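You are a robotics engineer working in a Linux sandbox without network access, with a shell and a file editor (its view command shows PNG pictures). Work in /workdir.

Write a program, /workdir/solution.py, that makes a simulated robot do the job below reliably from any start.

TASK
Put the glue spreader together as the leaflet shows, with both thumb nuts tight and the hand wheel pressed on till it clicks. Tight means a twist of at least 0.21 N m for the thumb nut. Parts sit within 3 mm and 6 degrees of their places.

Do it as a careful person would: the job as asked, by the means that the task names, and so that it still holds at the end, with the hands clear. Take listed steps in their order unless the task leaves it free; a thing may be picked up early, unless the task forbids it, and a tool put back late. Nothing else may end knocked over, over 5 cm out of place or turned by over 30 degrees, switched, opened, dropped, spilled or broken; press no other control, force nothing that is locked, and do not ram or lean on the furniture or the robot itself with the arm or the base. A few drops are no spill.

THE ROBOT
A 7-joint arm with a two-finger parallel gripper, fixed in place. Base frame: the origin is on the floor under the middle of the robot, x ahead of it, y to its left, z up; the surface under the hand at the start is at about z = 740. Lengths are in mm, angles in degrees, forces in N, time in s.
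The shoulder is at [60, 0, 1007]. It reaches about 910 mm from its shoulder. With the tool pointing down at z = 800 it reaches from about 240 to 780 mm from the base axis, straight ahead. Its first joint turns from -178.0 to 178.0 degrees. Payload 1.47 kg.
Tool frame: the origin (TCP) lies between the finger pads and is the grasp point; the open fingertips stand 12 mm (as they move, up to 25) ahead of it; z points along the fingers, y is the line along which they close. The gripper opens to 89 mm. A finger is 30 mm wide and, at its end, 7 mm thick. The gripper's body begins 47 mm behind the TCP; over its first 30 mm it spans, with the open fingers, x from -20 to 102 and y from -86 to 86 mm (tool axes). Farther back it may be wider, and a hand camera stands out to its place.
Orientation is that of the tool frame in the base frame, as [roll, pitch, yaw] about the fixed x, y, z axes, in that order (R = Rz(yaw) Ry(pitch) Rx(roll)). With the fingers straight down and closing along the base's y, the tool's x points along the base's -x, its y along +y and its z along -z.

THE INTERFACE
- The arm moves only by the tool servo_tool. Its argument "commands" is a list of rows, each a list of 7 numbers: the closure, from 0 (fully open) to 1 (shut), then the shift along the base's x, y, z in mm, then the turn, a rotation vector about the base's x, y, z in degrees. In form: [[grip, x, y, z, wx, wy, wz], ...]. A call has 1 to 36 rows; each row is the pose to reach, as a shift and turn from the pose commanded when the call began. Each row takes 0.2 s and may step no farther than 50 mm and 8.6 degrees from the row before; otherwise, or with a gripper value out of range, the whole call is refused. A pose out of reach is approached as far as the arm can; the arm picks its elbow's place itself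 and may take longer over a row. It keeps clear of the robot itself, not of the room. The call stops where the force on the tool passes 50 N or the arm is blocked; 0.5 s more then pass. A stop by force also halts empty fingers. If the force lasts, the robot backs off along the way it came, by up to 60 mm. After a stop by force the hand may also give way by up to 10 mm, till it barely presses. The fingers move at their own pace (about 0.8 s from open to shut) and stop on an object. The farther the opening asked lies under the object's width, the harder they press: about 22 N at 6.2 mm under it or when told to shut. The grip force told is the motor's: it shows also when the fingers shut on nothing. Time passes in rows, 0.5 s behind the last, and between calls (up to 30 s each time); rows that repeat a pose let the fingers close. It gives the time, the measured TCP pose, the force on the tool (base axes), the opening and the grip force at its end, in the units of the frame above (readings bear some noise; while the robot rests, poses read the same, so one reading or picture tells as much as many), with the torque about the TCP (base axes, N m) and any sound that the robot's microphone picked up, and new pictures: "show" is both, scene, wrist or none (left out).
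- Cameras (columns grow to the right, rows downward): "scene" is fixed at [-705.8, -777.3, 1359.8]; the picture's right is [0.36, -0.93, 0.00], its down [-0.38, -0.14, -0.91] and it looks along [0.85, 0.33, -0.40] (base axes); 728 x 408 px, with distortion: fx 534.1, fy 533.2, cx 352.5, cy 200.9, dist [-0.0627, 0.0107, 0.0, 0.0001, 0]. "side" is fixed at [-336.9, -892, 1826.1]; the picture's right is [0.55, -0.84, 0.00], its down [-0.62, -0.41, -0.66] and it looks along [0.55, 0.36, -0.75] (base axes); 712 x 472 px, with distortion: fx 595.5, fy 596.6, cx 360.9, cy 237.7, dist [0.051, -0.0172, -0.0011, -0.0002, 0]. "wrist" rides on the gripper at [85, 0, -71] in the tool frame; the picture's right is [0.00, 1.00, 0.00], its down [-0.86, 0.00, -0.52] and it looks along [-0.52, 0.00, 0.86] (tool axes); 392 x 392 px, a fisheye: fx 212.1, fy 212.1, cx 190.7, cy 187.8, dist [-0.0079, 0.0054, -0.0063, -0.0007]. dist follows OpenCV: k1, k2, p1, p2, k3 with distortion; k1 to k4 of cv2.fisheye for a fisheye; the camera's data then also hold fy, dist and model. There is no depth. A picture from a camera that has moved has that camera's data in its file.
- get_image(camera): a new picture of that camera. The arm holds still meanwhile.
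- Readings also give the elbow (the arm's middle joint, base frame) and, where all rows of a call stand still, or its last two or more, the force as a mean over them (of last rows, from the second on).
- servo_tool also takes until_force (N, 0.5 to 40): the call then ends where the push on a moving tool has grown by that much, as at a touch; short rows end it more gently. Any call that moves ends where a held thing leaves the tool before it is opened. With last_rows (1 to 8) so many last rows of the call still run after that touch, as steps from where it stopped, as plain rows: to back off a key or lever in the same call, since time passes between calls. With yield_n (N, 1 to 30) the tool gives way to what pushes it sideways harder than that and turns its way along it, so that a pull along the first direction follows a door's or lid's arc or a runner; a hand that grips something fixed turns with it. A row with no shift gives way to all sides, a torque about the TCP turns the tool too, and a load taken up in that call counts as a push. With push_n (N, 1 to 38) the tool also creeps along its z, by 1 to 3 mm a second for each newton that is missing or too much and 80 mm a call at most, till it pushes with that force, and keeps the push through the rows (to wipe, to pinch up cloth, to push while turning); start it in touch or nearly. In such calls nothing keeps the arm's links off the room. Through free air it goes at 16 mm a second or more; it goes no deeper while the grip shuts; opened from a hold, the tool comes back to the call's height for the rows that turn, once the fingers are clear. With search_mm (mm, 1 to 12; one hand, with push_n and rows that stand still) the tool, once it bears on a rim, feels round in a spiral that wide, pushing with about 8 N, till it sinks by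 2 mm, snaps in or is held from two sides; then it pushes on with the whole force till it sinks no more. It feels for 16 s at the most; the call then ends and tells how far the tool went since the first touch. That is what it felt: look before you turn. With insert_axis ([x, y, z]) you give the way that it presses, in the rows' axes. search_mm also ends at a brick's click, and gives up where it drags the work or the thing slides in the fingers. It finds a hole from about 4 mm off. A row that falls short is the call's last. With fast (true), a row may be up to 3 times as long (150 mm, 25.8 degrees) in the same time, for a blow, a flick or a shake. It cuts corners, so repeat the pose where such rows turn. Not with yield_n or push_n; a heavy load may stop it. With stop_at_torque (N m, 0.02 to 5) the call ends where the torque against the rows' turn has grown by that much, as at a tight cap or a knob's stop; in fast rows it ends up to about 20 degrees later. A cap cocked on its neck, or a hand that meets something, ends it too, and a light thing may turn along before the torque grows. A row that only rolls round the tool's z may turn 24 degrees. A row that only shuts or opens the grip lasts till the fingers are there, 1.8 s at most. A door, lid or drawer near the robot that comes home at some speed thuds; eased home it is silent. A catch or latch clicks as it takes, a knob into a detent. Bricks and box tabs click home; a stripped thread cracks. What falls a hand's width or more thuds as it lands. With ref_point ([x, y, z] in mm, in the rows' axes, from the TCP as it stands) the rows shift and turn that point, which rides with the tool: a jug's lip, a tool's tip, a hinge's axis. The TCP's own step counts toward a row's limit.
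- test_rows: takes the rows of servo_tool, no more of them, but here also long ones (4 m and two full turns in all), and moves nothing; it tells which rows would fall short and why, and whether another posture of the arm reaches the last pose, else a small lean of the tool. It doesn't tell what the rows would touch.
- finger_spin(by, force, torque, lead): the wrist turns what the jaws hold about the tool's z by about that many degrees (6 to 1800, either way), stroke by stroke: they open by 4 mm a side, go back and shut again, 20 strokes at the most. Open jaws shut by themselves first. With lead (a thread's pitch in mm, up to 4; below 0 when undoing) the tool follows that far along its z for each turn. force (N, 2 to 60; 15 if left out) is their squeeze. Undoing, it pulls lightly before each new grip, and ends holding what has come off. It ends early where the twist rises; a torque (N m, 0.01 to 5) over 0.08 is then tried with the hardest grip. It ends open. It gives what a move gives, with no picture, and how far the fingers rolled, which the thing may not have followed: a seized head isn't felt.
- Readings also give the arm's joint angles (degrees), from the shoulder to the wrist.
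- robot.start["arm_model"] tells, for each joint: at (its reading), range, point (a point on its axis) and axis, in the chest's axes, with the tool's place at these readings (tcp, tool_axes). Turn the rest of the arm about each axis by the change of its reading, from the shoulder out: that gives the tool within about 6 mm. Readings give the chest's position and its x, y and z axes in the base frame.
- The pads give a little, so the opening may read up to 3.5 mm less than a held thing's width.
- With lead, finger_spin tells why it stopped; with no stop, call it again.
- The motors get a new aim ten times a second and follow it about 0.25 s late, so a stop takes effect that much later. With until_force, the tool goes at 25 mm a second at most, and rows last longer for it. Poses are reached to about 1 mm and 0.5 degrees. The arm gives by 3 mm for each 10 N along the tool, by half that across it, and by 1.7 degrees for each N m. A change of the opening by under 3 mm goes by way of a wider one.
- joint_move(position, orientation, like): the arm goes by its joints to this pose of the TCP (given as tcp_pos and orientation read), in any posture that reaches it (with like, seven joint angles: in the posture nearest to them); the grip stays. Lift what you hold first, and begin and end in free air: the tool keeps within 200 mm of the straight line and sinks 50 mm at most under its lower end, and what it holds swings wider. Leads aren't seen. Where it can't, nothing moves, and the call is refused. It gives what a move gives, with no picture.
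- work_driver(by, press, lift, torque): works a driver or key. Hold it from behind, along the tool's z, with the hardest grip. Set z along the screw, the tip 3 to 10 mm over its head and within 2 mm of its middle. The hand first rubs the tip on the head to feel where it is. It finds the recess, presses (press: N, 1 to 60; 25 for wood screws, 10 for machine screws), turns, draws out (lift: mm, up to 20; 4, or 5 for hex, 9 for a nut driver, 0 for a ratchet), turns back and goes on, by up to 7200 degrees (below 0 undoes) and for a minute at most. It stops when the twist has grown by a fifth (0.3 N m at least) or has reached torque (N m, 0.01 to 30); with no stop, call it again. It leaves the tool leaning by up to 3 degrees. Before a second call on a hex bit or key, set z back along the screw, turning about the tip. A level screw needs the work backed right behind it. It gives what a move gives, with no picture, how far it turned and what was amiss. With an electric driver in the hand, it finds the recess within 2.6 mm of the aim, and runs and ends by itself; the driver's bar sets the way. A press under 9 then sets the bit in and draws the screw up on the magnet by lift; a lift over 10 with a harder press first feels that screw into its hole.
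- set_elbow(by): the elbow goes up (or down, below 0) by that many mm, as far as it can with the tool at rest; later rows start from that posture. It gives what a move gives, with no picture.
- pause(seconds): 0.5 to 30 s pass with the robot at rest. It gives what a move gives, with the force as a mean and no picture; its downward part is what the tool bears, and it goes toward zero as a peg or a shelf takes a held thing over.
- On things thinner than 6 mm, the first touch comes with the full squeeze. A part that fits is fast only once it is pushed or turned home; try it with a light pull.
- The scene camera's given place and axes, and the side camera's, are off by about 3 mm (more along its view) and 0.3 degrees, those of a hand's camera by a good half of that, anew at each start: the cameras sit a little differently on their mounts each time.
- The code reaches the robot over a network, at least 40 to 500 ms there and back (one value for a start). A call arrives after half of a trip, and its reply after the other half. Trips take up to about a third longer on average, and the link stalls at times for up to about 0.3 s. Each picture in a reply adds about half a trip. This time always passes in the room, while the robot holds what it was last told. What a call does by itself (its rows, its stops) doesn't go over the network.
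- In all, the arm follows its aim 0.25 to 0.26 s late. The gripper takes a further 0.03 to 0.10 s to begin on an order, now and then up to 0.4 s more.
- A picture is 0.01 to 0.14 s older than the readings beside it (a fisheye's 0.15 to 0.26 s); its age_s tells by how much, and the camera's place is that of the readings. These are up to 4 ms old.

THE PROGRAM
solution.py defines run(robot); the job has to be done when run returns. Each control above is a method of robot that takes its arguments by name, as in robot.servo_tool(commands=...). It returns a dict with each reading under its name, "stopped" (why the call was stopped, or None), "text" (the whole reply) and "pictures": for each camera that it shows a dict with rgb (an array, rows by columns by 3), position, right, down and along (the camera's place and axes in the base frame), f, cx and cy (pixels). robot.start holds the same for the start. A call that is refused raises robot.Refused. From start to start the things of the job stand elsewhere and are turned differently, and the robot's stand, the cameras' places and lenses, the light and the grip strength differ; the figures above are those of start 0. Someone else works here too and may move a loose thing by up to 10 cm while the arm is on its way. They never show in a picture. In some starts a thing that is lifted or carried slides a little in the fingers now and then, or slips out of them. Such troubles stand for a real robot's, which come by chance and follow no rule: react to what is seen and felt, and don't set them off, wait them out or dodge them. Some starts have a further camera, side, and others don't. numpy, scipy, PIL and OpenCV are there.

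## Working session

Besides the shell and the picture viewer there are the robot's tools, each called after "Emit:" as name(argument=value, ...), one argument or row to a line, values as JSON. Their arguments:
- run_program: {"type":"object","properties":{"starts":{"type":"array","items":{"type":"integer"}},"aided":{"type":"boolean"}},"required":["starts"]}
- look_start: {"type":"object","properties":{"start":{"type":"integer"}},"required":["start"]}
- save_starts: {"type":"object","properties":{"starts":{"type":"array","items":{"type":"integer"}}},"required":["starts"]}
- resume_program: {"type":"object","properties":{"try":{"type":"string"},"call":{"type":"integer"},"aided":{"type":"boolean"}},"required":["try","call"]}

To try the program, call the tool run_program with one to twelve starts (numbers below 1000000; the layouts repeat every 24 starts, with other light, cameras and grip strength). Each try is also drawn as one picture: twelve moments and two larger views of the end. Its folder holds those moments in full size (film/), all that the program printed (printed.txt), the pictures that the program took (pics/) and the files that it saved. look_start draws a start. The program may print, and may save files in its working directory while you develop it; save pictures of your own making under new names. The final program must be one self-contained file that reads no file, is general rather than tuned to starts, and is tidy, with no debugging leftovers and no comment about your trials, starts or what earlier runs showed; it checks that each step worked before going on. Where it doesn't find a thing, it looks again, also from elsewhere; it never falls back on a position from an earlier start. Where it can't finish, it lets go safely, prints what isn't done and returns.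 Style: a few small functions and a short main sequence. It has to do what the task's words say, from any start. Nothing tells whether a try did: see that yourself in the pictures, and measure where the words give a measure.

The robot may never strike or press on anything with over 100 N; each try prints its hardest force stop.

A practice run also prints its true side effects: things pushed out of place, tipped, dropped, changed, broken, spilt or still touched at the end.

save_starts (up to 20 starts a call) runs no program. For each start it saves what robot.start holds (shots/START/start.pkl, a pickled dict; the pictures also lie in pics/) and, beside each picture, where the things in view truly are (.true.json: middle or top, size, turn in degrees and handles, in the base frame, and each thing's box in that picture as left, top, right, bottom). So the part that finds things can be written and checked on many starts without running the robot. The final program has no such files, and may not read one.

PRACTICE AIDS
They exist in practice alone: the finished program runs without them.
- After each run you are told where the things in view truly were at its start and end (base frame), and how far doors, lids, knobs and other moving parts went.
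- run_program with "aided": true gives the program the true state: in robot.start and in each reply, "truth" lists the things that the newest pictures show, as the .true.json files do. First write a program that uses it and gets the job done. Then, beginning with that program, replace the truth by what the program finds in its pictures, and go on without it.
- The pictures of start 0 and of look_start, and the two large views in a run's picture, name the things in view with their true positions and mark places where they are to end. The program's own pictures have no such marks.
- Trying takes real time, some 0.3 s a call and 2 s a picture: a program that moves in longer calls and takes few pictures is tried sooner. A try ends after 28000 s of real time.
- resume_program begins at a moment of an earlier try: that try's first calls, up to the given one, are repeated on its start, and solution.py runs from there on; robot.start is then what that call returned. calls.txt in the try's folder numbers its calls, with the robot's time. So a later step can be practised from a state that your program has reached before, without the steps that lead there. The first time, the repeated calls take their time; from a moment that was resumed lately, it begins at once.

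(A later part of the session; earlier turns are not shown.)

Emit:
run_program(
  starts=[160,161,162,163,164,165,166,167,180,181,183,184],
)

```text
start 160: the program ran to its end; ended at 1255 s after 351 calls; force stops 0; side effects: none; picture: runs/037_start160/film.png
truly, at the start (base frame, mm): spreader frame middle [408.0, -496.0, 819.0], turned 132.0 degrees; glue pan middle [305.0, -208.0, 756.0], turned 72.0 degrees; brass bearing middle [669.0, -220.0, 749.0], turned -93.0 degrees; tall bearing middle [757.0, -176.0, 765.0], turned 132.0 degrees; brass bearing middle [299.0, -374.0, 749.0], turned -39.0 degrees; tall bearing middle [543.0, -457.0, 765.0], turned 146.0 degrees; grooved roller middle [133.0, -668.0, 779.0], turned 161.0 degrees; rubber roller middle [213.0, -683.0, 779.0], turned 161.0 degrees; top bridge middle [683.0, -399.0, 755.0], turned 85.0 degrees; thumb nut middle [410.0, -289.0, 748.0], turned 168.0 degrees; thumb nut middle [561.0, -263.0, 748.0], turned -86.0 degrees; hand wheel middle [293.0, -711.0, 787.0], turned 88.0 degrees
truly, at the end (base frame, mm): spreader frame middle [394.0, -479.0, 819.0], turned 132.0 degrees; glue pan middle [380.0, -492.0, 769.0], turned 132.0 degrees; brass bearing middle [441.0, -558.0, 789.0], turned 132.0 degrees; tall bearing middle [441.0, -559.0, 823.0], turned 132.0 degrees; brass bearing middle [320.0, -424.0, 789.0], turned -48.0 degrees; tall bearing middle [320.0, -425.0, 823.0], turned -48.0 degrees; grooved roller middle [373.0, -483.0, 798.0], turned 42.0 degrees; rubber roller middle [381.0, -492.0, 848.0], turned -138.0 degrees; top bridge middle [380.0, -491.0, 870.0], turned 132.0 degrees; thumb nut middle [301.0, -441.0, 894.0], turned 102.0 degrees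; thumb nut middle [459.0, -542.0, 894.0], turned -150.0 degrees; hand wheel middle [295.0, -397.0, 798.0], turned 42.0 degrees; draining rack middle [217.0, -685.0, 771.0], turned -109.0 degrees
The glue spreader is put together.

start 161: the program ran to its end; ended at 1199 s after 354 calls; force stops 0; side effects: none; picture: runs/037_start161/film.png
truly, at the start (base frame, mm): spreader frame middle [547.0, 120.0, 819.0], turned 87.0 degrees; glue pan middle [666.0, 536.0, 756.0], turned -6.0 degrees; brass bearing middle [361.0, 256.0, 749.0], turned -90.0 degrees; tall bearing middle [505.0, 542.0, 765.0], turned -155.0 degrees; brass bearing middle [555.0, 454.0, 749.0], turned -122.0 degrees; tall bearing middle [368.0, 75.0, 765.0], turned 20.0 degrees; grooved roller middle [509.0, -172.0, 779.0], turned 149.0 degrees; rubber roller middle [583.0, -202.0, 779.0], turned 149.0 degrees; top bridge middle [722.0, 272.0, 755.0], turned -106.0 degrees; thumb nut middle [423.0, 407.0, 748.0], turned -24.0 degrees; thumb nut middle [574.0, 285.0, 748.0], turned 66.0 degrees; hand wheel middle [656.0, -245.0, 787.0], turned 77.0 degrees
truly, at the end (base frame, mm): spreader frame middle [547.0, 120.0, 819.0], turned 87.0 degrees; glue pan middle [528.0, 121.0, 769.0], turned -93.0 degrees; brass bearing middle [533.0, 211.0, 789.0], turned -93.0 degrees; tall bearing middle [523.0, 30.0, 823.0], turned 87.0 degrees; brass bearing middle [523.0, 30.0, 789.0], turned -93.0 degrees; tall bearing middle [533.0, 211.0, 823.0], turned 87.0 degrees; grooved roller middle [528.0, 132.0, 798.0], turned -3.0 degrees; rubber roller middle [528.0, 121.0, 848.0], turned 177.0 degrees; top bridge middle [529.0, 121.0, 870.0], turned -93.0 degrees;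 thumb nut middle [508.0, 212.0, 894.0], turned -51.0 degrees; thumb nut middle [548.0, 29.0, 894.0], turned -13.0 degrees; hand wheel middle [535.0, 248.0, 798.0], turned 177.0 degrees
Setback: the pan is not where it was.
The glue spreader is put together.

start 162: the program ran to its end; ended at 782 s after 260 calls; force stops 0; side effects: none; picture: runs/037_start162/film.png
truly, at the start (base frame, mm): spreader frame middle [450.0, 25.0, 819.0], turned 96.0 degrees; glue pan middle [646.0, -3.0, 756.0], turned 124.0 degrees; brass bearing middle [740.0, -5.0, 749.0], turned 176.0 degrees; tall bearing middle [793.0, 25.0, 765.0], turned 33.0 degrees; brass bearing middle [656.0, 140.0, 749.0], turned -86.0 degrees; tall bearing middle [538.0, 177.0, 765.0], turned -156.0 degrees; grooved roller middle [488.0, -313.0, 779.0], turned 179.0 degrees; rubber roller middle [568.0, -302.0, 779.0], turned 179.0 degrees; top bridge middle [687.0, 378.0, 755.0], turned 88.0 degrees; thumb nut middle [483.0, 266.0, 748.0], turned -150.0 degrees; thumb nut middle [508.0, 472.0, 748.0], turned -144.0 degrees; hand wheel middle [652.0, -304.0, 787.0], turned 106.0 degrees
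truly, at the end (base frame, mm): spreader frame middle [450.0, 25.0, 819.0], turned 96.0 degrees; glue pan middle [431.0, 22.0, 769.0], turned 97.0 degrees; brass bearing middle [441.0, -66.0, 789.0], turned 96.0 degrees; tall bearing middle [441.0, -67.0, 823.0], turned 96.0 degrees; brass bearing middle [421.0, 112.0, 789.0], turned -84.0 degrees; tall bearing middle [421.0, 113.0, 823.0], turned -84.0 degrees; grooved roller middle [430.0, 36.0, 798.0], turned 6.0 degrees; rubber roller middle [431.0, 23.0, 848.0], turned -174.0 degrees; top bridge middle [431.0, 23.0, 870.0], turned -84.0 degrees; thumb nut middle [396.0, 110.0, 898.0], turned 150.0 degrees; thumb nut middle [508.0, 472.0, 748.0], turned -144.0 degrees; hand wheel middle [652.0, -304.0, 787.0], turned 115.0 degrees
Setback: the hand is held up on its way.
Setback: the arm was stopped: out of reach.
Setback: the arm was stopped: out of reach.
Setback: the arm was stopped: out of reach.
Setback: the arm was stopped: out of reach.
Setback: the arm was stopped: out of reach.
Setback: the arm was stopped: out of reach.
Setback: the arm was stopped: out of reach.
Setback: the arm was stopped: out of reach.
Setback: the arm was stopped: out of reach.
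Setback: the arm was stopped: out of reach.
Setback: the arm was stopped: out of reach.
Not done: thumb nut, thumb nut, hand wheel.

start 163: the program ran to its end; ended at 984 s after 270 calls; force stops 0; side effects: none; picture: runs/037_start163/film.png
truly, at the start (base frame, mm): spreader frame middle [573.0, 30.0, 819.0], turned 175.0 degrees; glue pan middle [595.0, 282.0, 756.0], turned 169.0 degrees; brass bearing middle [367.0, 255.0, 749.0], turned -50.0 degrees; tall bearing middle [476.0, 336.0, 765.0], turned 147.0 degrees; brass bearing middle [755.0, 202.0, 749.0], turned -2.0 degrees; tall bearing middle [460.0, 268.0, 765.0], turned 26.0 degrees; grooved roller middle [531.0, -228.0, 779.0], turned -176.0 degrees; rubber roller middle [610.0, -210.0, 779.0], turned -176.0 degrees; top bridge middle [532.0, 484.0, 755.0], turned -4.0 degrees; thumb nut middle [735.0, 38.0, 748.0], turned -94.0 degrees; thumb nut middle [331.0, 399.0, 748.0], turned 31.0 degrees; hand wheel middle [694.0, -203.0, 787.0], turned 112.0 degrees
truly, at the end (base frame, mm): spreader frame middle [573.0, 30.0, 819.0], turned 175.0 degrees; glue pan middle [571.0, 11.0, 769.0], turned 175.0 degrees; brass bearing middle [481.0, 19.0, 789.0], turned -5.0 degrees; tall bearing middle [661.0, 4.0, 823.0], turned 175.0 degrees; brass bearing middle [661.0, 3.0, 789.0], turned -5.0 degrees; tall bearing middle [481.0, 20.0, 823.0], turned -5.0 degrees; grooved roller middle [560.0, 12.0, 798.0], turned 85.0 degrees; rubber roller middle [571.0, 11.0, 848.0], turned -95.0 degrees; top bridge middle [571.0, 11.0, 870.0], turned -5.0 degrees; thumb nut middle [663.0, 28.0, 894.0], turned 151.0 degrees; thumb nut middle [479.0, -5.0, 894.0], turned -39.0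 degrees; hand wheel middle [444.0, 22.0, 798.0], turned -95.0 degrees; draining rack middle [614.0, -209.0, 771.0], turned -86.0 degrees
The glue spreader is put together.

start 164: the program ran to its end; ended at 1146 s after 329 calls; force stops 0; side effects: none; picture: runs/037_start164/film.png
truly, at the start (base frame, mm): spreader frame middle [472.0, 22.0, 819.0], turned 180.0 degrees; glue pan middle [499.0, 367.0, 756.0], turned -56.0 degrees; brass bearing middle [636.0, 316.0, 749.0], turned 72.0 degrees; tall bearing middle [638.0, 379.0, 765.0], turned 168.0 degrees; brass bearing middle [698.0, 435.0, 749.0], turned 97.0 degrees; tall bearing middle [538.0, 206.0, 765.0], turned 46.0 degrees; grooved roller middle [627.0, -231.0, 779.0], turned 148.0 degrees; rubber roller middle [702.0, -263.0, 779.0], turned 148.0 degrees; top bridge middle [663.0, 169.0, 755.0], turned 84.0 degrees; thumb nut middle [392.0, 195.0, 748.0], turned 108.0 degrees; thumb nut middle [409.0, 486.0, 748.0], turned 78.0 degrees; hand wheel middle [774.0, -307.0, 787.0], turned 76.0 degrees; draining rack middle [705.0, -265.0, 771.0], turned -122.0 degrees
truly, at the end (base frame, mm): spreader frame middle [531.0, 23.0, 819.0], turned 180.0 degrees; glue pan middle [530.0, 4.0, 769.0], turned 180.0 degrees; brass bearing middle [440.0, 5.0, 789.0], turned 180.0 degrees; tall bearing middle [621.0, 3.0, 823.0], turned 179.0 degrees; brass bearing middle [621.0, 3.0, 789.0], turned 179.0 degrees; tall bearing middle [440.0, 5.0, 823.0], turned 179.0 degrees; grooved roller middle [520.0, 4.0, 798.0], turned 89.0 degrees; rubber roller middle [532.0, 4.0, 848.0], turned 89.0 degrees; top bridge middle [530.0, 4.0, 870.0], turned -1.0 degrees; thumb nut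 middle [440.0, -20.0, 894.0], turned 48.0 degrees; thumb nut middle [621.0, 28.0, 894.0], turned 17.0 degrees; hand wheel middle [403.0, 6.0, 798.0], turned 89.0 degrees
The glue spreader is put together.

start 165: the program ran to its end; ended at 1377 s after 426 calls; force stops 0; side effects: none; picture: runs/037_start165/film.png
truly, at the start (base frame, mm): spreader frame middle [590.0, -326.0, 819.0], turned 155.0 degrees; glue pan middle [574.0, -103.0, 756.0], turned -97.0 degrees; brass bearing middle [663.0, -66.0, 749.0], turned 35.0 degrees; tall bearing middle [742.0, -26.0, 765.0], turned 92.0 degrees; brass bearing middle [463.0, -136.0, 749.0], turned -87.0 degrees; tall bearing middle [692.0, -147.0, 765.0], turned -150.0 degrees; grooved roller middle [434.0, -604.0, 779.0], turned 157.0 degrees; rubber roller middle [512.0, -624.0, 779.0], turned 157.0 degrees; top bridge middle [521.0, 175.0, 755.0], turned -37.0 degrees; thumb nut middle [560.0, 13.0, 748.0], turned 15.0 degrees; thumb nut middle [332.0, -282.0, 748.0], turned 19.0 degrees; hand wheel middle [590.0, -656.0, 787.0], turned 85.0 degrees
truly, at the end (base frame, mm): spreader frame middle [553.0, -307.0, 819.0], turned 156.0 degrees; glue pan middle [545.0, -325.0, 769.0], turned -24.0 degrees; brass bearing middle [628.0, -362.0, 789.0], turned -24.0 degrees; tall bearing middle [628.0, -362.0, 823.0], turned -24.0 degrees; brass bearing middle [463.0, -287.0, 789.0], turned -24.0 degrees; tall bearing middle [463.0, -287.0, 823.0], turned 155.0 degrees; grooved roller middle [535.0, -320.0, 798.0], turned 66.0 degrees; rubber roller middle [545.0, -325.0, 848.0], turned -115.0 degrees; top bridge middle [545.0, -324.0, 870.0], turned -24.0 degrees; thumb nut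 middle [638.0, -339.0, 894.0], turned -12.0 degrees; thumb nut middle [453.0, -310.0, 894.0], turned -20.0 degrees; hand wheel middle [429.0, -272.0, 798.0], turned 66.0 degrees
Setback: the bridge slipped out of the fingers.
The glue spreader is put together.

start 166: the program ran to its end; ended at 1025 s after 268 calls; force stops 0; side effects: none; picture: runs/037_start166/film.png
truly, at the start (base frame, mm): spreader frame middle [612.0, 14.0, 819.0], turned -85.0 degrees; glue pan middle [561.0, 256.0, 756.0], turned -76.0 degrees; brass bearing middle [346.0, 227.0, 749.0], turned -33.0 degrees; tall bearing middle [747.0, 84.0, 765.0], turned -135.0 degrees; brass bearing middle [412.0, 88.0, 749.0], turned -107.0 degrees; tall bearing middle [575.0, 432.0, 765.0], turned -69.0 degrees; grooved roller middle [447.0, -276.0, 779.0], turned 179.0 degrees; rubber roller middle [527.0, -265.0, 779.0], turned 179.0 degrees; top bridge middle [736.0, 336.0, 755.0], turned 118.0 degrees; thumb nut middle [442.0, 297.0, 748.0], turned -13.0 degrees; thumb nut middle [455.0, 240.0, 748.0], turned -168.0 degrees; hand wheel middle [611.0, -265.0, 787.0], turned 107.0 degrees
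truly, at the end (base frame, mm): spreader frame middle [612.0, 14.0, 819.0], turned -85.0 degrees; glue pan middle [631.0, 17.0, 769.0], turned -85.0 degrees; brass bearing middle [622.0, 106.0, 789.0], turned -85.0 degrees; tall bearing middle [622.0, 106.0, 823.0], turned -85.0 degrees; brass bearing middle [639.0, -74.0, 789.0], turned -85.0 degrees; tall bearing middle [639.0, -74.0, 823.0], turned -85.0 degrees; grooved roller middle [631.0, 5.0, 798.0], turned -175.0 degrees; rubber roller middle [630.0, 17.0, 848.0], turned -175.0 degrees; top bridge middle [630.0, 16.0, 870.0], turned 95.0 degrees; thumb nut middle [597.0, 103.0, 894.0], turned -80.0 degrees; thumb nut middle [664.0, -71.0, 894.0], turned 134.0 degrees; hand wheel middle [642.0, -111.0, 798.0], turned 5.0 degrees; draining rack middle [531.0, -265.0, 771.0], turned -91.0 degrees
The glue spreader is put together.

start 167: the program ran to its end; ended at 1341 s after 449 calls; force stops 0; side effects: none; picture: runs/037_start167/film.png
truly, at the start (base frame, mm): spreader frame middle [529.0, -313.0, 819.0], turned -133.0 degrees; glue pan middle [635.0, -496.0, 756.0], turned -35.0 degrees; brass bearing middle [726.0, -25.0, 749.0], turned 83.0 degrees; tall bearing middle [776.0, -55.0, 765.0], turned 84.0 degrees; brass bearing middle [634.0, -193.0, 749.0], turned -87.0 degrees; tall bearing middle [471.0, -148.0, 765.0], turned 120.0 degrees; grooved roller middle [153.0, -460.0, 779.0], turned 150.0 degrees; rubber roller middle [229.0, -489.0, 779.0], turned 150.0 degrees; top bridge middle [808.0, -270.0, 755.0], turned -147.0 degrees; thumb nut middle [600.0, -110.0, 748.0], turned 41.0 degrees; thumb nut middle [768.0, -143.0, 748.0], turned -118.0 degrees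; hand wheel middle [302.0, -530.0, 787.0], turned 78.0 degrees
truly, at the end (base frame, mm): spreader frame middle [529.0, -313.0, 819.0], turned -133.0 degrees; glue pan middle [543.0, -327.0, 769.0], turned 47.0 degrees; brass bearing middle [604.0, -260.0, 789.0], turned 47.0 degrees; tall bearing middle [604.0, -260.0, 823.0], turned 47.0 degrees; brass bearing middle [482.0, -392.0, 789.0], turned -133.0 degrees; tall bearing middle [482.0, -393.0, 823.0], turned 47.0 degrees; grooved roller middle [536.0, -334.0, 798.0], turned 137.0 degrees; rubber roller middle [543.0, -326.0, 848.0], turned -43.0 degrees; top bridge middle [543.0, -326.0, 870.0], turned -133.0 degrees; thumb nut middle [501.0, -409.0, 894.0], turned -22.0 degrees; thumb nut middle [586.0, -243.0, 894.0], turned -164.0 degrees; hand wheel middle [456.0, -420.0, 798.0], turned -43.0 degrees; draining rack middle [232.0, -491.0, 771.0], turned -120.0 degrees
Setback: the rubber roller does not go in.
The glue spreader is put together.

start 180: the program ran to its end; ended at 1175 s after 333 calls; force stops 0; side effects: none; picture: runs/037_start180/film.png
truly, at the start (base frame, mm): spreader frame middle [572.0, 258.0, 819.0], turned 92.0 degrees; glue pan middle [392.0, 166.0, 756.0], turned 25.0 degrees; brass bearing middle [541.0, 705.0, 749.0], turned -63.0 degrees; tall bearing middle [654.0, 111.0, 765.0], turned 93.0 degrees; brass bearing middle [449.0, 552.0, 749.0], turned -133.0 degrees; tall bearing middle [583.0, 468.0, 765.0], turned 159.0 degrees; grooved roller middle [407.0, -111.0, 779.0], turned -166.0 degrees; rubber roller middle [481.0, -80.0, 779.0], turned -166.0 degrees; top bridge middle [658.0, 526.0, 755.0], turned -91.0 degrees; thumb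 nut middle [313.0, 317.0, 748.0], turned 178.0 degrees; thumb nut middle [367.0, 272.0, 748.0], turned -122.0 degrees; hand wheel middle [563.0, -58.0, 787.0], turned 122.0 degrees
truly, at the end (base frame, mm): spreader frame middle [572.0, 258.0, 819.0], turned 92.0 degrees; glue pan middle [553.0, 258.0, 769.0], turned -88.0 degrees; brass bearing middle [556.0, 167.0, 789.0], turned -88.0 degrees; tall bearing middle [550.0, 347.0, 823.0], turned -88.0 degrees; brass bearing middle [550.0, 347.0, 789.0], turned 92.0 degrees; tall bearing middle [556.0, 167.0, 823.0], turned 92.0 degrees; grooved roller middle [553.0, 268.0, 798.0], turned 2.0 degrees; rubber roller middle [554.0, 257.0, 848.0], turned 2.0 degrees; top bridge middle [554.0, 257.0, 870.0], turned -88.0 degrees; thumb nut middle [525.0, 346.0, 894.0], turned 125.0 degrees; thumb nut middle [581.0, 168.0, 894.0], turned 174.0 degrees; hand wheel middle [549.0, 385.0, 798.0], turned -178.0 degrees
Setback: the thumb nut is not where it was.
The glue spreader is put together.

start 181: the program ran to its end; ended at 1332 s after 471 calls; force stops 0; side effects: none; picture: runs/037_start181/film.png
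truly, at the start (base frame, mm): spreader frame middle [647.0, 185.0, 819.0], turned 147.0 degrees; glue pan middle [568.0, 393.0, 756.0], turned -93.0 degrees; brass bearing middle [433.0, 419.0, 749.0], turned 171.0 degrees; tall bearing middle [385.0, 627.0, 765.0], turned -63.0 degrees; brass bearing middle [588.0, 645.0, 749.0], turned -54.0 degrees; tall bearing middle [259.0, 400.0, 765.0], turned -157.0 degrees; grooved roller middle [516.0, -121.0, 779.0], turned 170.0 degrees; rubber roller middle [597.0, -124.0, 779.0], turned 170.0 degrees; top bridge middle [727.0, 511.0, 755.0], turned 162.0 degrees; thumb nut middle [302.0, 239.0, 748.0], turned -153.0 degrees; thumb nut middle [497.0, 459.0, 748.0], turned 129.0 degrees; hand wheel middle [680.0, -139.0, 787.0], turned 97.0 degrees
truly, at the end (base frame, mm): spreader frame middle [647.0, 185.0, 819.0], turned 147.0 degrees; glue pan middle [637.0, 168.0, 769.0], turned 148.0 degrees; brass bearing middle [561.0, 216.0, 789.0], turned 148.0 degrees; tall bearing middle [714.0, 120.0, 823.0], turned -33.0 degrees; brass bearing middle [713.0, 120.0, 789.0], turned -33.0 degrees; tall bearing middle [561.0, 217.0, 823.0], turned 148.0 degrees; grooved roller middle [628.0, 175.0, 798.0], turned 58.0 degrees; rubber roller middle [636.0, 169.0, 848.0], turned -123.0 degrees; top bridge middle [637.0, 169.0, 870.0], turned 147.0 degrees; thumb nut middle [548.0, 196.0, 894.0], turned 147.0 degrees; thumb nut middle [726.0, 141.0, 894.0], turned 79.0 degrees; hand wheel middle [529.0, 237.0, 798.0], turned -122.0 degrees
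Setback: the brass bearing does not go in.
The glue spreader is put together.

start 183: the program ran to its end; ended at 1990 s after 638 calls; force stops 0; side effects: none; picture: runs/037_start183/film.png
truly, at the start (base frame, mm): spreader frame middle [622.0, -9.0, 819.0], turned -98.0 degrees; glue pan middle [481.0, 169.0, 756.0], turned -177.0 degrees; brass bearing middle [496.0, 464.0, 749.0], turned 17.0 degrees; tall bearing middle [301.0, 288.0, 765.0], turned 63.0 degrees; brass bearing middle [433.0, 495.0, 749.0], turned 103.0 degrees; tall bearing middle [446.0, 254.0, 765.0], turned -97.0 degrees; grooved roller middle [537.0, -358.0, 779.0], turned -154.0 degrees; rubber roller middle [604.0, -312.0, 779.0], turned -154.0 degrees; top bridge middle [725.0, 252.0, 755.0], turned -107.0 degrees; thumb nut middle [570.0, 424.0, 748.0], turned 158.0 degrees; thumb nut middle [586.0, 319.0, 748.0], turned 90.0 degrees; hand wheel middle [679.0, -275.0, 787.0], turned 133.0 degrees; draining rack middle [608.0, -310.0, 771.0], turned -64.0 degrees
truly, at the end (base frame, mm): spreader frame middle [622.0, -9.0, 819.0], turned -98.0 degrees; glue pan middle [641.0, -11.0, 769.0], turned -98.0 degrees; brass bearing middle [653.0, 78.0, 789.0], turned -98.0 degrees; tall bearing middle [628.0, -101.0, 823.0], turned 82.0 degrees; brass bearing middle [628.0, -101.0, 789.0], turned 82.0 degrees; tall bearing middle [653.0, 78.0, 823.0], turned -98.0 degrees; grooved roller middle [639.0, -22.0, 798.0], turned 172.0 degrees; rubber roller middle [641.0, -11.0, 848.0], turned -8.0 degrees; top bridge middle [641.0, -12.0, 870.0], turned -98.0 degrees; thumb nut middle [628.0, 81.0, 894.0], turned 43.0 degrees; thumb nut middle [653.0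, -104.0, 894.0], turned 14.0 degrees; hand wheel middle [623.0, -138.0, 798.0], turned 172.0 degrees; draining rack middle [607.0, -310.0, 771.0], turned -64.0 degrees
Setback: the brass bearing slipped out of the fingers.
Setback: the bridge is not where it was.
Setback: the thumb nut slipped out of the fingers.
Setback: the thumb nut slipped out of the fingers.
Setback: the thumb nut is not where it was.
Setback: the thumb nut slipped out of the fingers.
The glue spreader is put together.

start 184: the program ran to its end; ended at 1198 s after 333 calls; force stops 0; side effects: none; picture: runs/037_start184/film.png
truly, at the start (base frame, mm): spreader frame middle [408.0, -496.0, 819.0], turned 132.0 degrees; glue pan middle [305.0, -208.0, 756.0], turned 72.0 degrees; brass bearing middle [669.0, -220.0, 749.0], turned -93.0 degrees; tall bearing middle [757.0, -176.0, 765.0], turned 132.0 degrees; brass bearing middle [299.0, -374.0, 749.0], turned -39.0 degrees; tall bearing middle [543.0, -457.0, 765.0], turned 146.0 degrees; grooved roller middle [133.0, -668.0, 779.0], turned 161.0 degrees; rubber roller middle [213.0, -683.0, 779.0], turned 161.0 degrees; top bridge middle [683.0, -399.0, 755.0], turned 85.0 degrees; thumb nut middle [410.0, -289.0, 748.0], turned 168.0 degrees; thumb nut middle [561.0, -263.0, 748.0], turned -86.0 degrees; hand wheel middle [293.0, -711.0, 787.0], turned 88.0 degrees
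truly, at the end (base frame, mm): spreader frame middle [395.0, -479.0, 819.0], turned 132.0 degrees; glue pan middle [381.0, -492.0, 769.0], turned 132.0 degrees; brass bearing middle [441.0, -559.0, 789.0], turned 132.0 degrees; tall bearing middle [441.0, -560.0, 823.0], turned 132.0 degrees; brass bearing middle [320.0, -426.0, 789.0], turned -48.0 degrees; tall bearing middle [320.0, -425.0, 823.0], turned -48.0 degrees; grooved roller middle [373.0, -485.0, 798.0], turned 42.0 degrees; rubber roller middle [381.0, -493.0, 848.0], turned -138.0 degrees; top bridge middle [381.0, -492.0, 870.0], turned 132.0 degrees; thumb nut middle [302.0, -442.0, 894.0], turned 105.0 degrees; thumb nut middle [460.0, -542.0, 894.0], turned -162.0 degrees; hand wheel middle [295.0, -398.0, 798.0], turned 42.0 degrees; draining rack middle [217.0, -685.0, 771.0], turned -109.0 degrees
The glue spreader is put together.
```

```bash
cd /workdir && python3 dev/sum.py 037 && n=$(grep -n ">> tighten" runs/037_start162/log.txt | head -1 | cut -d: -f1) && sed -n "$((n-25)),$((n+50))p" runs/037_start162/log.txt | cut -c1-330
```

```text
037_start160 draw_frame | pan 0 (.45 1.0) | bras park set_down 1 (.76 1.1) | bras 2 (.75 0.9) | groo 0 (.54 1.0) | tall 0 (.77 0.5) | tall 0 (.72 0.7) | rubb 0 (.63 1.2) | brid 1 (.82 0.6) | thum 1 T (.64 0.3) | thum 2 T (.58 1.0) | hand <x-0.2 z-1.3 r-0> 0 *snap
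037_start161 | pan park 
    !! the pan is not where it was find_astray inspect t0 | pan park set_down 1 (.52 0.8) | bras 0 (.44 0.7) | bras 1 (.72 1.1) | groo 0 (.66 0.7) | tall <x-0.0 z7.2 r-0> 2 (.64 0.4) | tall 0 (.63 0.7) | rubb 0 (.61 1.3) | brid 0 (.77 1.7) | thum 1 T (.62 0.8) | thum 1 T (.58 0.3) | hand <x-0.4 z-1.7 r0> 0 *snap
037_start162 | pan 0 (.55 0.8) | bras 1 (.73 0.3) | bras 0 (.40 1.3) | groo 0 (.58 0.7) | tall 0 (.62 0.7) | tall 1 (.62 0.7) | rubb <x0.0 z-1.3 r0> 0 (.60 0.9) | brid <x-0.3 z1.9 r0> 0 (.73 0.4) | thum 1 NOT-TIGHT 
    !! the hand is held up on its way 
    !! the arm was stopped: out of reach 
    !! the arm was stopped: out of reach 
    !! the arm was stopped: out of reach 
    !! the arm was stopped: out of reach 
    !! the arm was stopped: out of reach 
    !! the arm was stopped: out of reach 
    !! the arm was stopped: out of reach 
    !! the arm was stopped: out of reach 
    !! the arm was stopped: out of reach 
    !! the arm was stopped: out of reach 
    !! the arm was stopped: out of reach
037_start163 | pan <x-0.0 z3.9 r0> 0 (.72 1.4) | bras 0 (.52 0.4) | bras 0 (.80 0.7) | groo 0 (.60 1.2) | tall 0 (.64 0.6) | tall 0 (.72 0.7) | rubb <x-0.0 z-1.1 r0> 1 (.62 1.2) | brid 0 (.89 0.3) | thum 2 T (.69 1.1) | thum 1 T (.50 1.1) | hand 0 *snap
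037_start164 park set_down draw_frame | pan <x-0.0 z3.8 r0> 0 (.66 1.3) | bras 0 (.67 0.4) | bras 0 (.72 0.3) | groo 0 (.57 0.6) | tall 0 (.65 1.2) | tall <x-0.0 z2.6 r-0> 0 (.72 0.3) | rubb <x0.0 z3.7 r-0> 1 (.62 1.5) | brid 0 (.90 0.8) | thum 1 T (.51 0.5) | thum 4 T (.52 0.7) | hand 0 *snap
037_start165 draw_frame | pan 0 (.80 2.0) | bras 0 (.76 0.5) | bras 0 (.87 0.3) | groo 0 (.60 0.8) | tall <x-0.0 z11.8 r-0> 8 <x-0.0 z4.5 r-0> 2 (.77 0.8) | tall 0 (.78 0.9) | rubb <x-0.0 z-1.1 r0> 0 (.64 1.1) | brid 
    !! the bridge slipped out of the fingers find_astray inspect t41 | brid 0 (.91 0.2) | thum 1 T (.62 0.6) | thum 1 T (.50 0.2) | hand park set_down 3 *snap
037_start166 | pan <x-0.0 z2.1 r0> 0 (.77 1.1) | bras 0 (.66 0.9) | bras 0 (.74 0.8) | groo 0 (.60 0.8) | tall 0 (.63 1.8) | tall 0 (.66 0.8) | rubb 0 (.64 0.7) | brid 0 (.78 0.8) | thum 1 T (.63 0.4) | thum 1 T (.62 0.5) | hand 0 *snap
037_start167 | pan <x0.5 z-1.2 r0> 1 (.74 1.1) | bras 0 (.60 0.2) | bras <x0.3 z2.2 r0> 0 (.63 0.6) | groo 0 (.62 0.5) | tall 0 (.63 1.0) | tall 0 (.67 0.8) | rubb <x0.0 z4.1 r0> 6 <x0.0 z-1.6 r0> 13 21 
    !! the rubber roller does not go in set_down | rubb <x-0.0 z2.8 r0> 0 (.68 0.7) | brid 0 (.71 0.5) | thum 1 T (.69 0.5) | thum 1 T (.70 0.5) | hand 0 *snap
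037_start180 | pan 1 (.52 2.3) | bras 0 (.59 0.5) | bras park set_down 0 (.60 0.6) | groo 0 (.62 0.9) | tall <x-0.1 z-1.0 r0> 0 (.66 0.8) | tall 1 (.59 0.7) | rubb <x0.0 z-1.7 r-0> 0 (.61 1.3) | brid 0 (.69 1.3) | thum 
    !! the thumb nut is not where it was find_astray inspect t0 | thum 1 T (.65 1.0) | thum 1 T (.59 0.4) | hand 0 *snap
037_start181 | pan 1 (.53 1.8) | bras 0 (.39 1.0) | bras <x-9.8 z17.0 r-0> 6 13 21 
    !! the brass bearing does not go in set_down | bras 0 (.65 0.9) | groo 0 (.63 0.3) | tall 0 (.61 0.6) | tall 0 (.70 0.4) | rubb <x-0.0 z-1.2 r0> 0 (.67 1.5) | brid <x0.4 z-1.6 r-0> 0 (.79 1.2) | thum 1 T (.68 0.9) | thum 2 T (.64 0.7) | hand 0 *snap
037_start183 | pan <x-0.0 z1.9 r0> 0 (.68 1.2) | bras *thud 
    !! the brass bearing slipped out of the fingers find_astray inspect t0 | bras 1 (.46 0.6) | bras <x0.2 z1.3 r0> 0 (.55 1.3) | groo 0 (.58 0.9) | tall 1 (.59 1.0) | tall <x0.0 z-1.4 r0> 0 (.62 0.7) | rubb <x0.0 z3.9 r0> 0 (.66 1.6) | brid 
    !! the bridge is not where it was find_astray inspect t0 | brid 0 (.61 1.1) | thum 1 T (.65 0.3) | thum *thud 
    !! the thumb nut slipped out of the fingers find_astray inspect t90 | thum park set_down *thud 
    !! the thumb nut slipped out of the fingers find_astray inspect t180 | thum park set_down inspect t90 
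    !! the thumb nut is not where it was | thum *thud 
    !! the thumb nut slipped out of the fingers find_astray inspect t90 | thum park set_down inspect t90 1 T (.66 0.5) | hand 0 *snap
037_start184 draw_frame | pan 0 (.73 1.2) | bras park set_down 0 (.51 1.2) | bras 0 (.78 0.8) | groo <x0.1 z-1.4 r0> 0 (.67 0.5) | tall 0 (.82 1.0) | tall <x-0.4 z2.9 r0> 0 (.81 0.4) | rubb 0 (.64 1.1) | brid 0 (.85 0.3) | thum <x0.0 z1.6 r0> 1 T (.61 0.2) | thum 1 T (.59 1.5) | hand 0 *snap
>> pick thumb nut
   #193 t=575 servo 1r g0.65 d[0.8, 0.1, 6.9]  -> [430.9, 30.0, 951.7] F [-0.6, -0.2, -0.6] w 30.5
   #194 t=580 servo 20r g0.65 d[51.9, 236.5, -1.7]  -> [483.3, 266.4, 951.0] F [0.0, -0.5, 0.2] w 30.5
   #195 picture
  refit thumb nut score 0.44 moved [-0.27 -0.15  0.  ] 10.5 at [483.02 266.12 740.  ]
   #196 t=582 servo 1r g0.54 d[0.0, 0.0, 0.0]  -> [483.2, 266.3, 951.1] F [-0.3, -0.1, -0.2] w 40.4 mean force: [-0.15, -0.22, -0.24]
   #197 t=589 servo 30r g0.54 d[-0.2, -0.2, -134.5] {'until_force': 8} -> [483.0, 266.3, 815.6] F [-0.4, 0.2, 0.2] w 40.4
   #198 picture
  refit thumb nut score 0.46 moved [-0.6 -0.2  0. ] -4.4 at [482.65 265.61 740.  ]
   #199 t=593 servo 12r g0.54 d[-0.4, -0.5, -45.0] {'until_force': 8} -> [482.7, 266.1, 770.2] F [0.0, -0.2, 0.9] w 40.4
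   #200 t=595 servo 1r g1.00 d[0.0, 0.0, 0.0]  -> [482.8, 266.3, 770.6] F [-0.2, 0.4, 1.1] w 28.2 mean force: [0.33, -0.09, 0.14]
   #201 t=597 servo 9r g1.00 d[0.0, 0.0, 25.0] {'until_force': 20} -> [483.4, 265.6, 794.9] F [0.2, 0.0, -0.2] w 28.2
>> insert thumb nut
   #202 t=601 servo 12r g1.00 d[0.6, -0.2, 160.1]  -> [482.6, 267.1, 956.5] F [0.5, 1.0, -1.2] w 28.2
   #203 t=604 servo 12r g1.00 d[-86.9, -155.7, -0.2]  -> [396.5, 110.3, 957.2] F [0.4, 0.0, 0.2] w 28.2
   #204 picture
  held thumb nut match0 0.45 best 0.45(1) shift [-0.    0.   -0.99] turn [-0.    0.01  0.  ]
   #205 t=608 servo 8r g1.00 d[-0.0, -0.0, -24.7] {'until_force': 6} -> [396.5, 110.7, 930.7] F [0.4, 0.3, -0.6] w 28.2
>> feel_in 9.5 5
   #206 t=610 servo 5r g1.00 d[0.0, 0.0, 0.0]  -> [396.5, 110.7, 930.7] F [0.2, -0.4, -0.7] w 28.2 mean force: [-0.07, 0.06, -0.18]
   #207 t=611 servo 1r g1.00 d[-0.0, -0.2, 0.1]  -> [396.5, 110.7, 930.7] F [-0.2, 0.4, 0.5] w 28.2
   #208 t=614 servo 16r g1.00 d[-0.0, -0.1, -15.9] {'until_force': 5} -> [396.1, 109.6, 923.5] F [-0.3, -1.0, -0.3] w 28.2 stopped in row 8: TOUCH
>> release
   #209 t=615 servo 1r g0.59 d[0.0, 0.0, 0.0]  -> [396.7, 110.6, 923.7] F [-0.4, 0.7, -0.3] w 35.9 mean force: [0.23, 0.1, -0.03]
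   #210 t=619 servo 13r g0.59 d[0.3, 0.4, 45.2] {'until_force': 8} -> [396.4, 110.7, 967.4] F [-0.2, -0.4, -0.6] w 35.9
>> tighten thumb nut
   #211 t=620 servo 1r g0.53 d[0.0, 0.0, 0.0]  -> [396.4, 110.7, 967.4] F [-0.1, -0.1, 0.3] w 42.0 mean force: [-0.3, 0.0, -0.12]
   #212 t=622 servo 5r g0.53 d[-0.9, -0.6, -18.4]  -> [396.2, 110.2, 950.5] F [0.4, -0.2, 0.0] w 42.0
   #213 t=625 servo 9r g0.53 d[-0.1, -0.0, -26.6] {'until_force': 8} -> [395.8, 110.3, 924.3] F [0.4, -0.9, -0.2] w 42.0
   #214 t=692 finge  {'by': 1080, 'force': 15, 'torque': 0.4, 'lead': 1.25} -> [396.0, 110.0, 922.0] F [-0.4, 0.4, 0.4] w 43.9 mean force: [0.09, 0.09, -0.03] fingers rolled: 915.0 strokes: 6
   #215 t=721 finge  {'by': 1080, 'force': 15, 'torque': 0.4, 'lead': 1.25} -> [395.8, 109.9, 921.7] F [0.8, -0.1, 0.4] w 29.3 fingers rolled: 190.0 strokes: 5 stopped: the arm has no room for the strokes
   #216 t=723 servo 12r g0.67 d[-0.2, 0.2, 45.0] {'until_force': 8} -> [395.8, 109.9, 921.7] F [0.7, -0.6, 0.7] w 29.3 out of reach, approached as far as the arm can: row 2 (row 2: the arm would meet the robot's body; short by 4.0 mm and 0.0 degrees)
!! TROUBLE the hand is held up on its way
>> get_clear
   #217 t=724 servo 1r g0.59 d[0.0, 0.0, 0.0]  -> [395.8, 109.8, 921.7] F [0.5, 0.3, 0.6] w 36.2 mean force: [0.18, 0.1, 0.06]
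   #218 t=726 servo 12r g0.59 d[-0.2, 0.1, 45.0] {'until_force': 12} -> [395.8, 109.9, 921.7] F [0.1, -0.5, 1.0] w 36.2 out of reach, approached as far as the arm can: row 2 (row 2: the arm would meet the robot's body; short by 4.0 mm and 0.0 degrees)
   #219 t=727 servo 9r g0.59 d[0.0, 0.0, 28.4] {'until_force': 12} -> [395.8, 109.9, 921.7] F [0.0, 0.5, -0.3] w 36.2 out of reach, approached as far as the arm can: row 2 (row 2: the arm would meet the robot's body; short by 5.0 mm and 0.0 degrees)
   #220 t=728 servo 1r g0.59 d[0.0, 0.0, 28.4]  -> [395.8, 109.9, 921.7] F [-0.2, 0.1, -0.5] w 36.2 out of reach, approached as far as the arm can: row 1 (row 1: the arm would meet the robot's body; short by 29.0 mm and 0.0 degrees)
!! TROUBLE the arm was stopped: out of reach
>> get_clear
   #221 t=730 servo 1r g0.59 d[0.0, 0.0, 0.0]  -> [395.8, 109.9, 921.7] F [0.0, 0.5, 0.9] w 36.2 mean force: [0.26, 0.0, 0.29]
   #222 t=731 servo 12r g0.59 d[-0.2, 0.2, 45.0] {'until_force': 12} -> [395.8, 109.9, 921.7] F [-0.1, 0.4, -0.3] w 36.2 out of reach, approached as far as the arm can: row 2 (row 2: the arm would meet the robot's body; short by 4.0 mm and 0.0 degrees)
   #223 t=732 servo 9r g0.59 d[0.0, 0.0, 28.4] {'until_force': 12} -> [395.8, 109.9, 921.7] F [0.5, -0.3, 0.3] w 36.2 out of reach, approached as far as the arm can: row 2 (row 2: the arm would meet the robot's body; short by 4.0 mm and 0.0 degrees)
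   #224 t=734 servo 1r g0.59 d[0.0, 0.0, 28.4]  -> [395.8, 109.9, 921.7] F [0.8, -0.3, -0.7] w 36.2 out of reach, approached as far as the arm can: row 1 (row 1: the arm would meet the robot's body; short by 29.0 mm and 0.0 degrees)
!! TROUBLE the arm was stopped: out of reach
>> get_clear
   #225 t=735 servo 1r g0.59 d[0.0, 0.0, 0.0]  -> [395.8, 109.9, 921.7] F [1.0, 0.5, 0.1] w 36.2 mean force: [-0.24, 0.14, -0.03]
   #226 t=736 servo 12r g0.59 d[-0.2, 0.2, 45.0] {'until_force': 12} -> [395.8, 109.9, 921.7] F [0.4, 1.7, 0.1] w 36.2 out of reach, approached as far as the arm can: row 3 (row 3: the arm would meet the robot's body; short by 8.0 mm and 0.0 degrees)
   #227 t=738 servo 9r g0.59 d[0.0, 0.0, 28.4] {'until_force': 12} -> [396.5, 110.4, 922.7] F [1.2, -0.2, 0.2] w 36.2 out of reach, approached as far as the arm can: row 2 (row 2: the arm would meet the robot's body; short by 3.0 mm and 0.0 degrees)
   #228 t=739 servo 1r g0.59 d[0.0, 0.0, 27.4]  -> [396.5, 110.5, 922.7] F [-0.3, -0.1, 0.8] w 36.2 out of reach, approached as far as the arm can: row 1 (row 1: the arm would meet the robot's body; short by 28.0 mm and 0.0 degrees)
!! TROUBLE the arm was stopped: out of reach
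>> get_clear
   #229 t=740 servo 1r g0.59 d[0.0, 0.0, 0.0]  -> [396.4, 110.5, 922.7] F [0.0, 0.3, 0.7] w 36.2 mean force: [-0.04, 0.15, 0.14]
   #230 t=741 servo 13r g0.59 d[-0.3, 0.2, 45.0] {'until_force': 12} -> [396.5, 110.5, 922.7] F [-0.5, 0.2, 0.6] w 36.2 out of reach, approached as far as the arm can: row 3 (row 3: the arm would meet the robot's body; short by 7.0 mm and 0.0 degrees)
   #231 t=743 servo 9r g0.59 d[0.0, 0.0, 27.4] {'until_force': 12} -> [396.5, 110.5, 922.7] F [0.0, -0.6, 0.3] w 36.2 out of reach, approached as far as the arm can: row 2 (row 2: the arm would meet the robot's body; short by 4.0 mm and 0.0 degrees)
   #232 t=744 servo 1r g0.59 d[0.0, 0.0, 27.4]  -> [396.5, 110.5, 922.7] F [-0.1, -1.5, -0.2] w 36.2 out of reach, approached as far as the arm can: row 1 (row 1: the arm would meet the robot's body; short by 28.0 mm and 0.0 degrees)
!! TROUBLE the arm was stopped: out of reach
>> get_clear
   #233 t=745 servo 1r g0.59 d[0.0, 0.0, 0.0]  -> [396.5, 110.5, 922.7] F [-0.3, 0.1, -0.5] w 36.2 mean force: [-0.17, -0.03, -0.02]
   #234 t=746 servo 12r g0.59 d[-0.2, 0.2, 45.0] {'until_force': 12} -> [396.5, 110.5, 922.7] F [-0.2, -0.1, -0.4] w 36.2 out of reach, approached as far as the arm can: row 2 (row 2: the arm would meet the robot's body; short by 4.0 mm and 0.0 degrees)
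   #235 t=748 servo 9r g0.59 d[0.0, 0.0, 27.4] {'until_force': 12} -> [397.0, 108.9, 926.0] F [0.7, 0.6, -0.4] w 36.2 out of reach, approached as far as the arm can: row 3 (row 3: the arm would meet the robot's body; short by 4.0 mm and 0.0 degrees)
   #236 t=749 servo 1r g0.59 d[0.0, 0.0, 24.1]  -> [397.0, 108.9, 926.0] F [0.5, 0.2, 0.1] w 36.2 out of reach, approached as far as the arm can: row 1 (row 1: the arm would meet the robot's body; short by 23.0 mm and 0.0 degrees)
!! TROUBLE the arm was stopped: out of reach
>> get_clear
   #237 t=750 servo 1r g0.59 d[0.0, 0.0, 0.0]  -> [397.0, 108.9, 926.0] F [0.6, 0.4, 0.0] w 36.2 mean force: [-0.1, 0.23, 0.02]
   #238 t=752 servo 12r g0.59 d[-0.2, 0.2, 45.0] {'until_force': 12} -> [397.0, 108.9, 926.0] F [0.5, -0.5, -0.2] w 36.2 out of reach, approached as far as the arm can: row 2 (row 2: the arm would meet the robot's body; short by 4.0 mm and 0.0 degrees)
   #239 t=753 servo 8r g0.59 d[0.0, 0.0, 24.1] {'until_force': 12} -> [397.6, 109.7, 927.6] F [-0.1, 0.3, 0.2] w 36.2 out of reach, approached as far as the arm can: row 2 (row 2: the arm would meet the robot's body; short by 3.0 mm and 0.0 degrees)
   #240 t=754 servo 1r g0.59 d[0.0, 0.0, 22.5]  -> [397.5, 109.6, 927.6] F [0.7, 0.4, 0.8] w 36.2 out of reach, approached as far as the arm can: row 1 (row 1: the arm would meet the robot's body; short by 23.0 mm and 0.0 degrees)
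!! TROUBLE the arm was stopped: out of reach
>> get_clear
   #241 t=755 servo 1r g0.59 d[0.0, 0.0, 0.0]  -> [397.5, 109.7, 927.6] F [0.4, 0.2, 0.0] w 36.2 mean force: [-0.09, 0.15, -0.27]
   #242 t=757 servo 13r g0.59 d[-0.2, 0.3, 45.0] {'until_force': 12} -> [397.5, 109.6, 927.6] F [0.1, -0.5, 0.3] w 36.2 out of reach, approached as far as the arm can: row 3 (row 3: the arm would meet the robot's body; short by 7.0 mm and 0.0 degrees)
   #243 t=758 servo 8r g0.59 d[0.0, 0.0, 22.5] {'until_force': 12} -> [397.5, 109.6, 927.6] F [-0.1, 0.2, -0.4] w 36.2 out of reach, approached as far as the arm can: row 2 (row 2: the arm would meet the robot's body; short by 3.0 mm and 0.0 degrees)
   #244 t=760 servo 1r g0.59 d[0.0, 0.0, 22.5]  -> [397.5, 109.6, 927.6] F [-0.6, -0.8, -0.9] w 36.2 out of reach, approached as far as the arm can: row 1 (row 1: the arm would meet the robot's body; short by 22.0 mm and 0.0 degrees)
!! TROUBLE the arm was stopped: out of reach
>> get_clear
```

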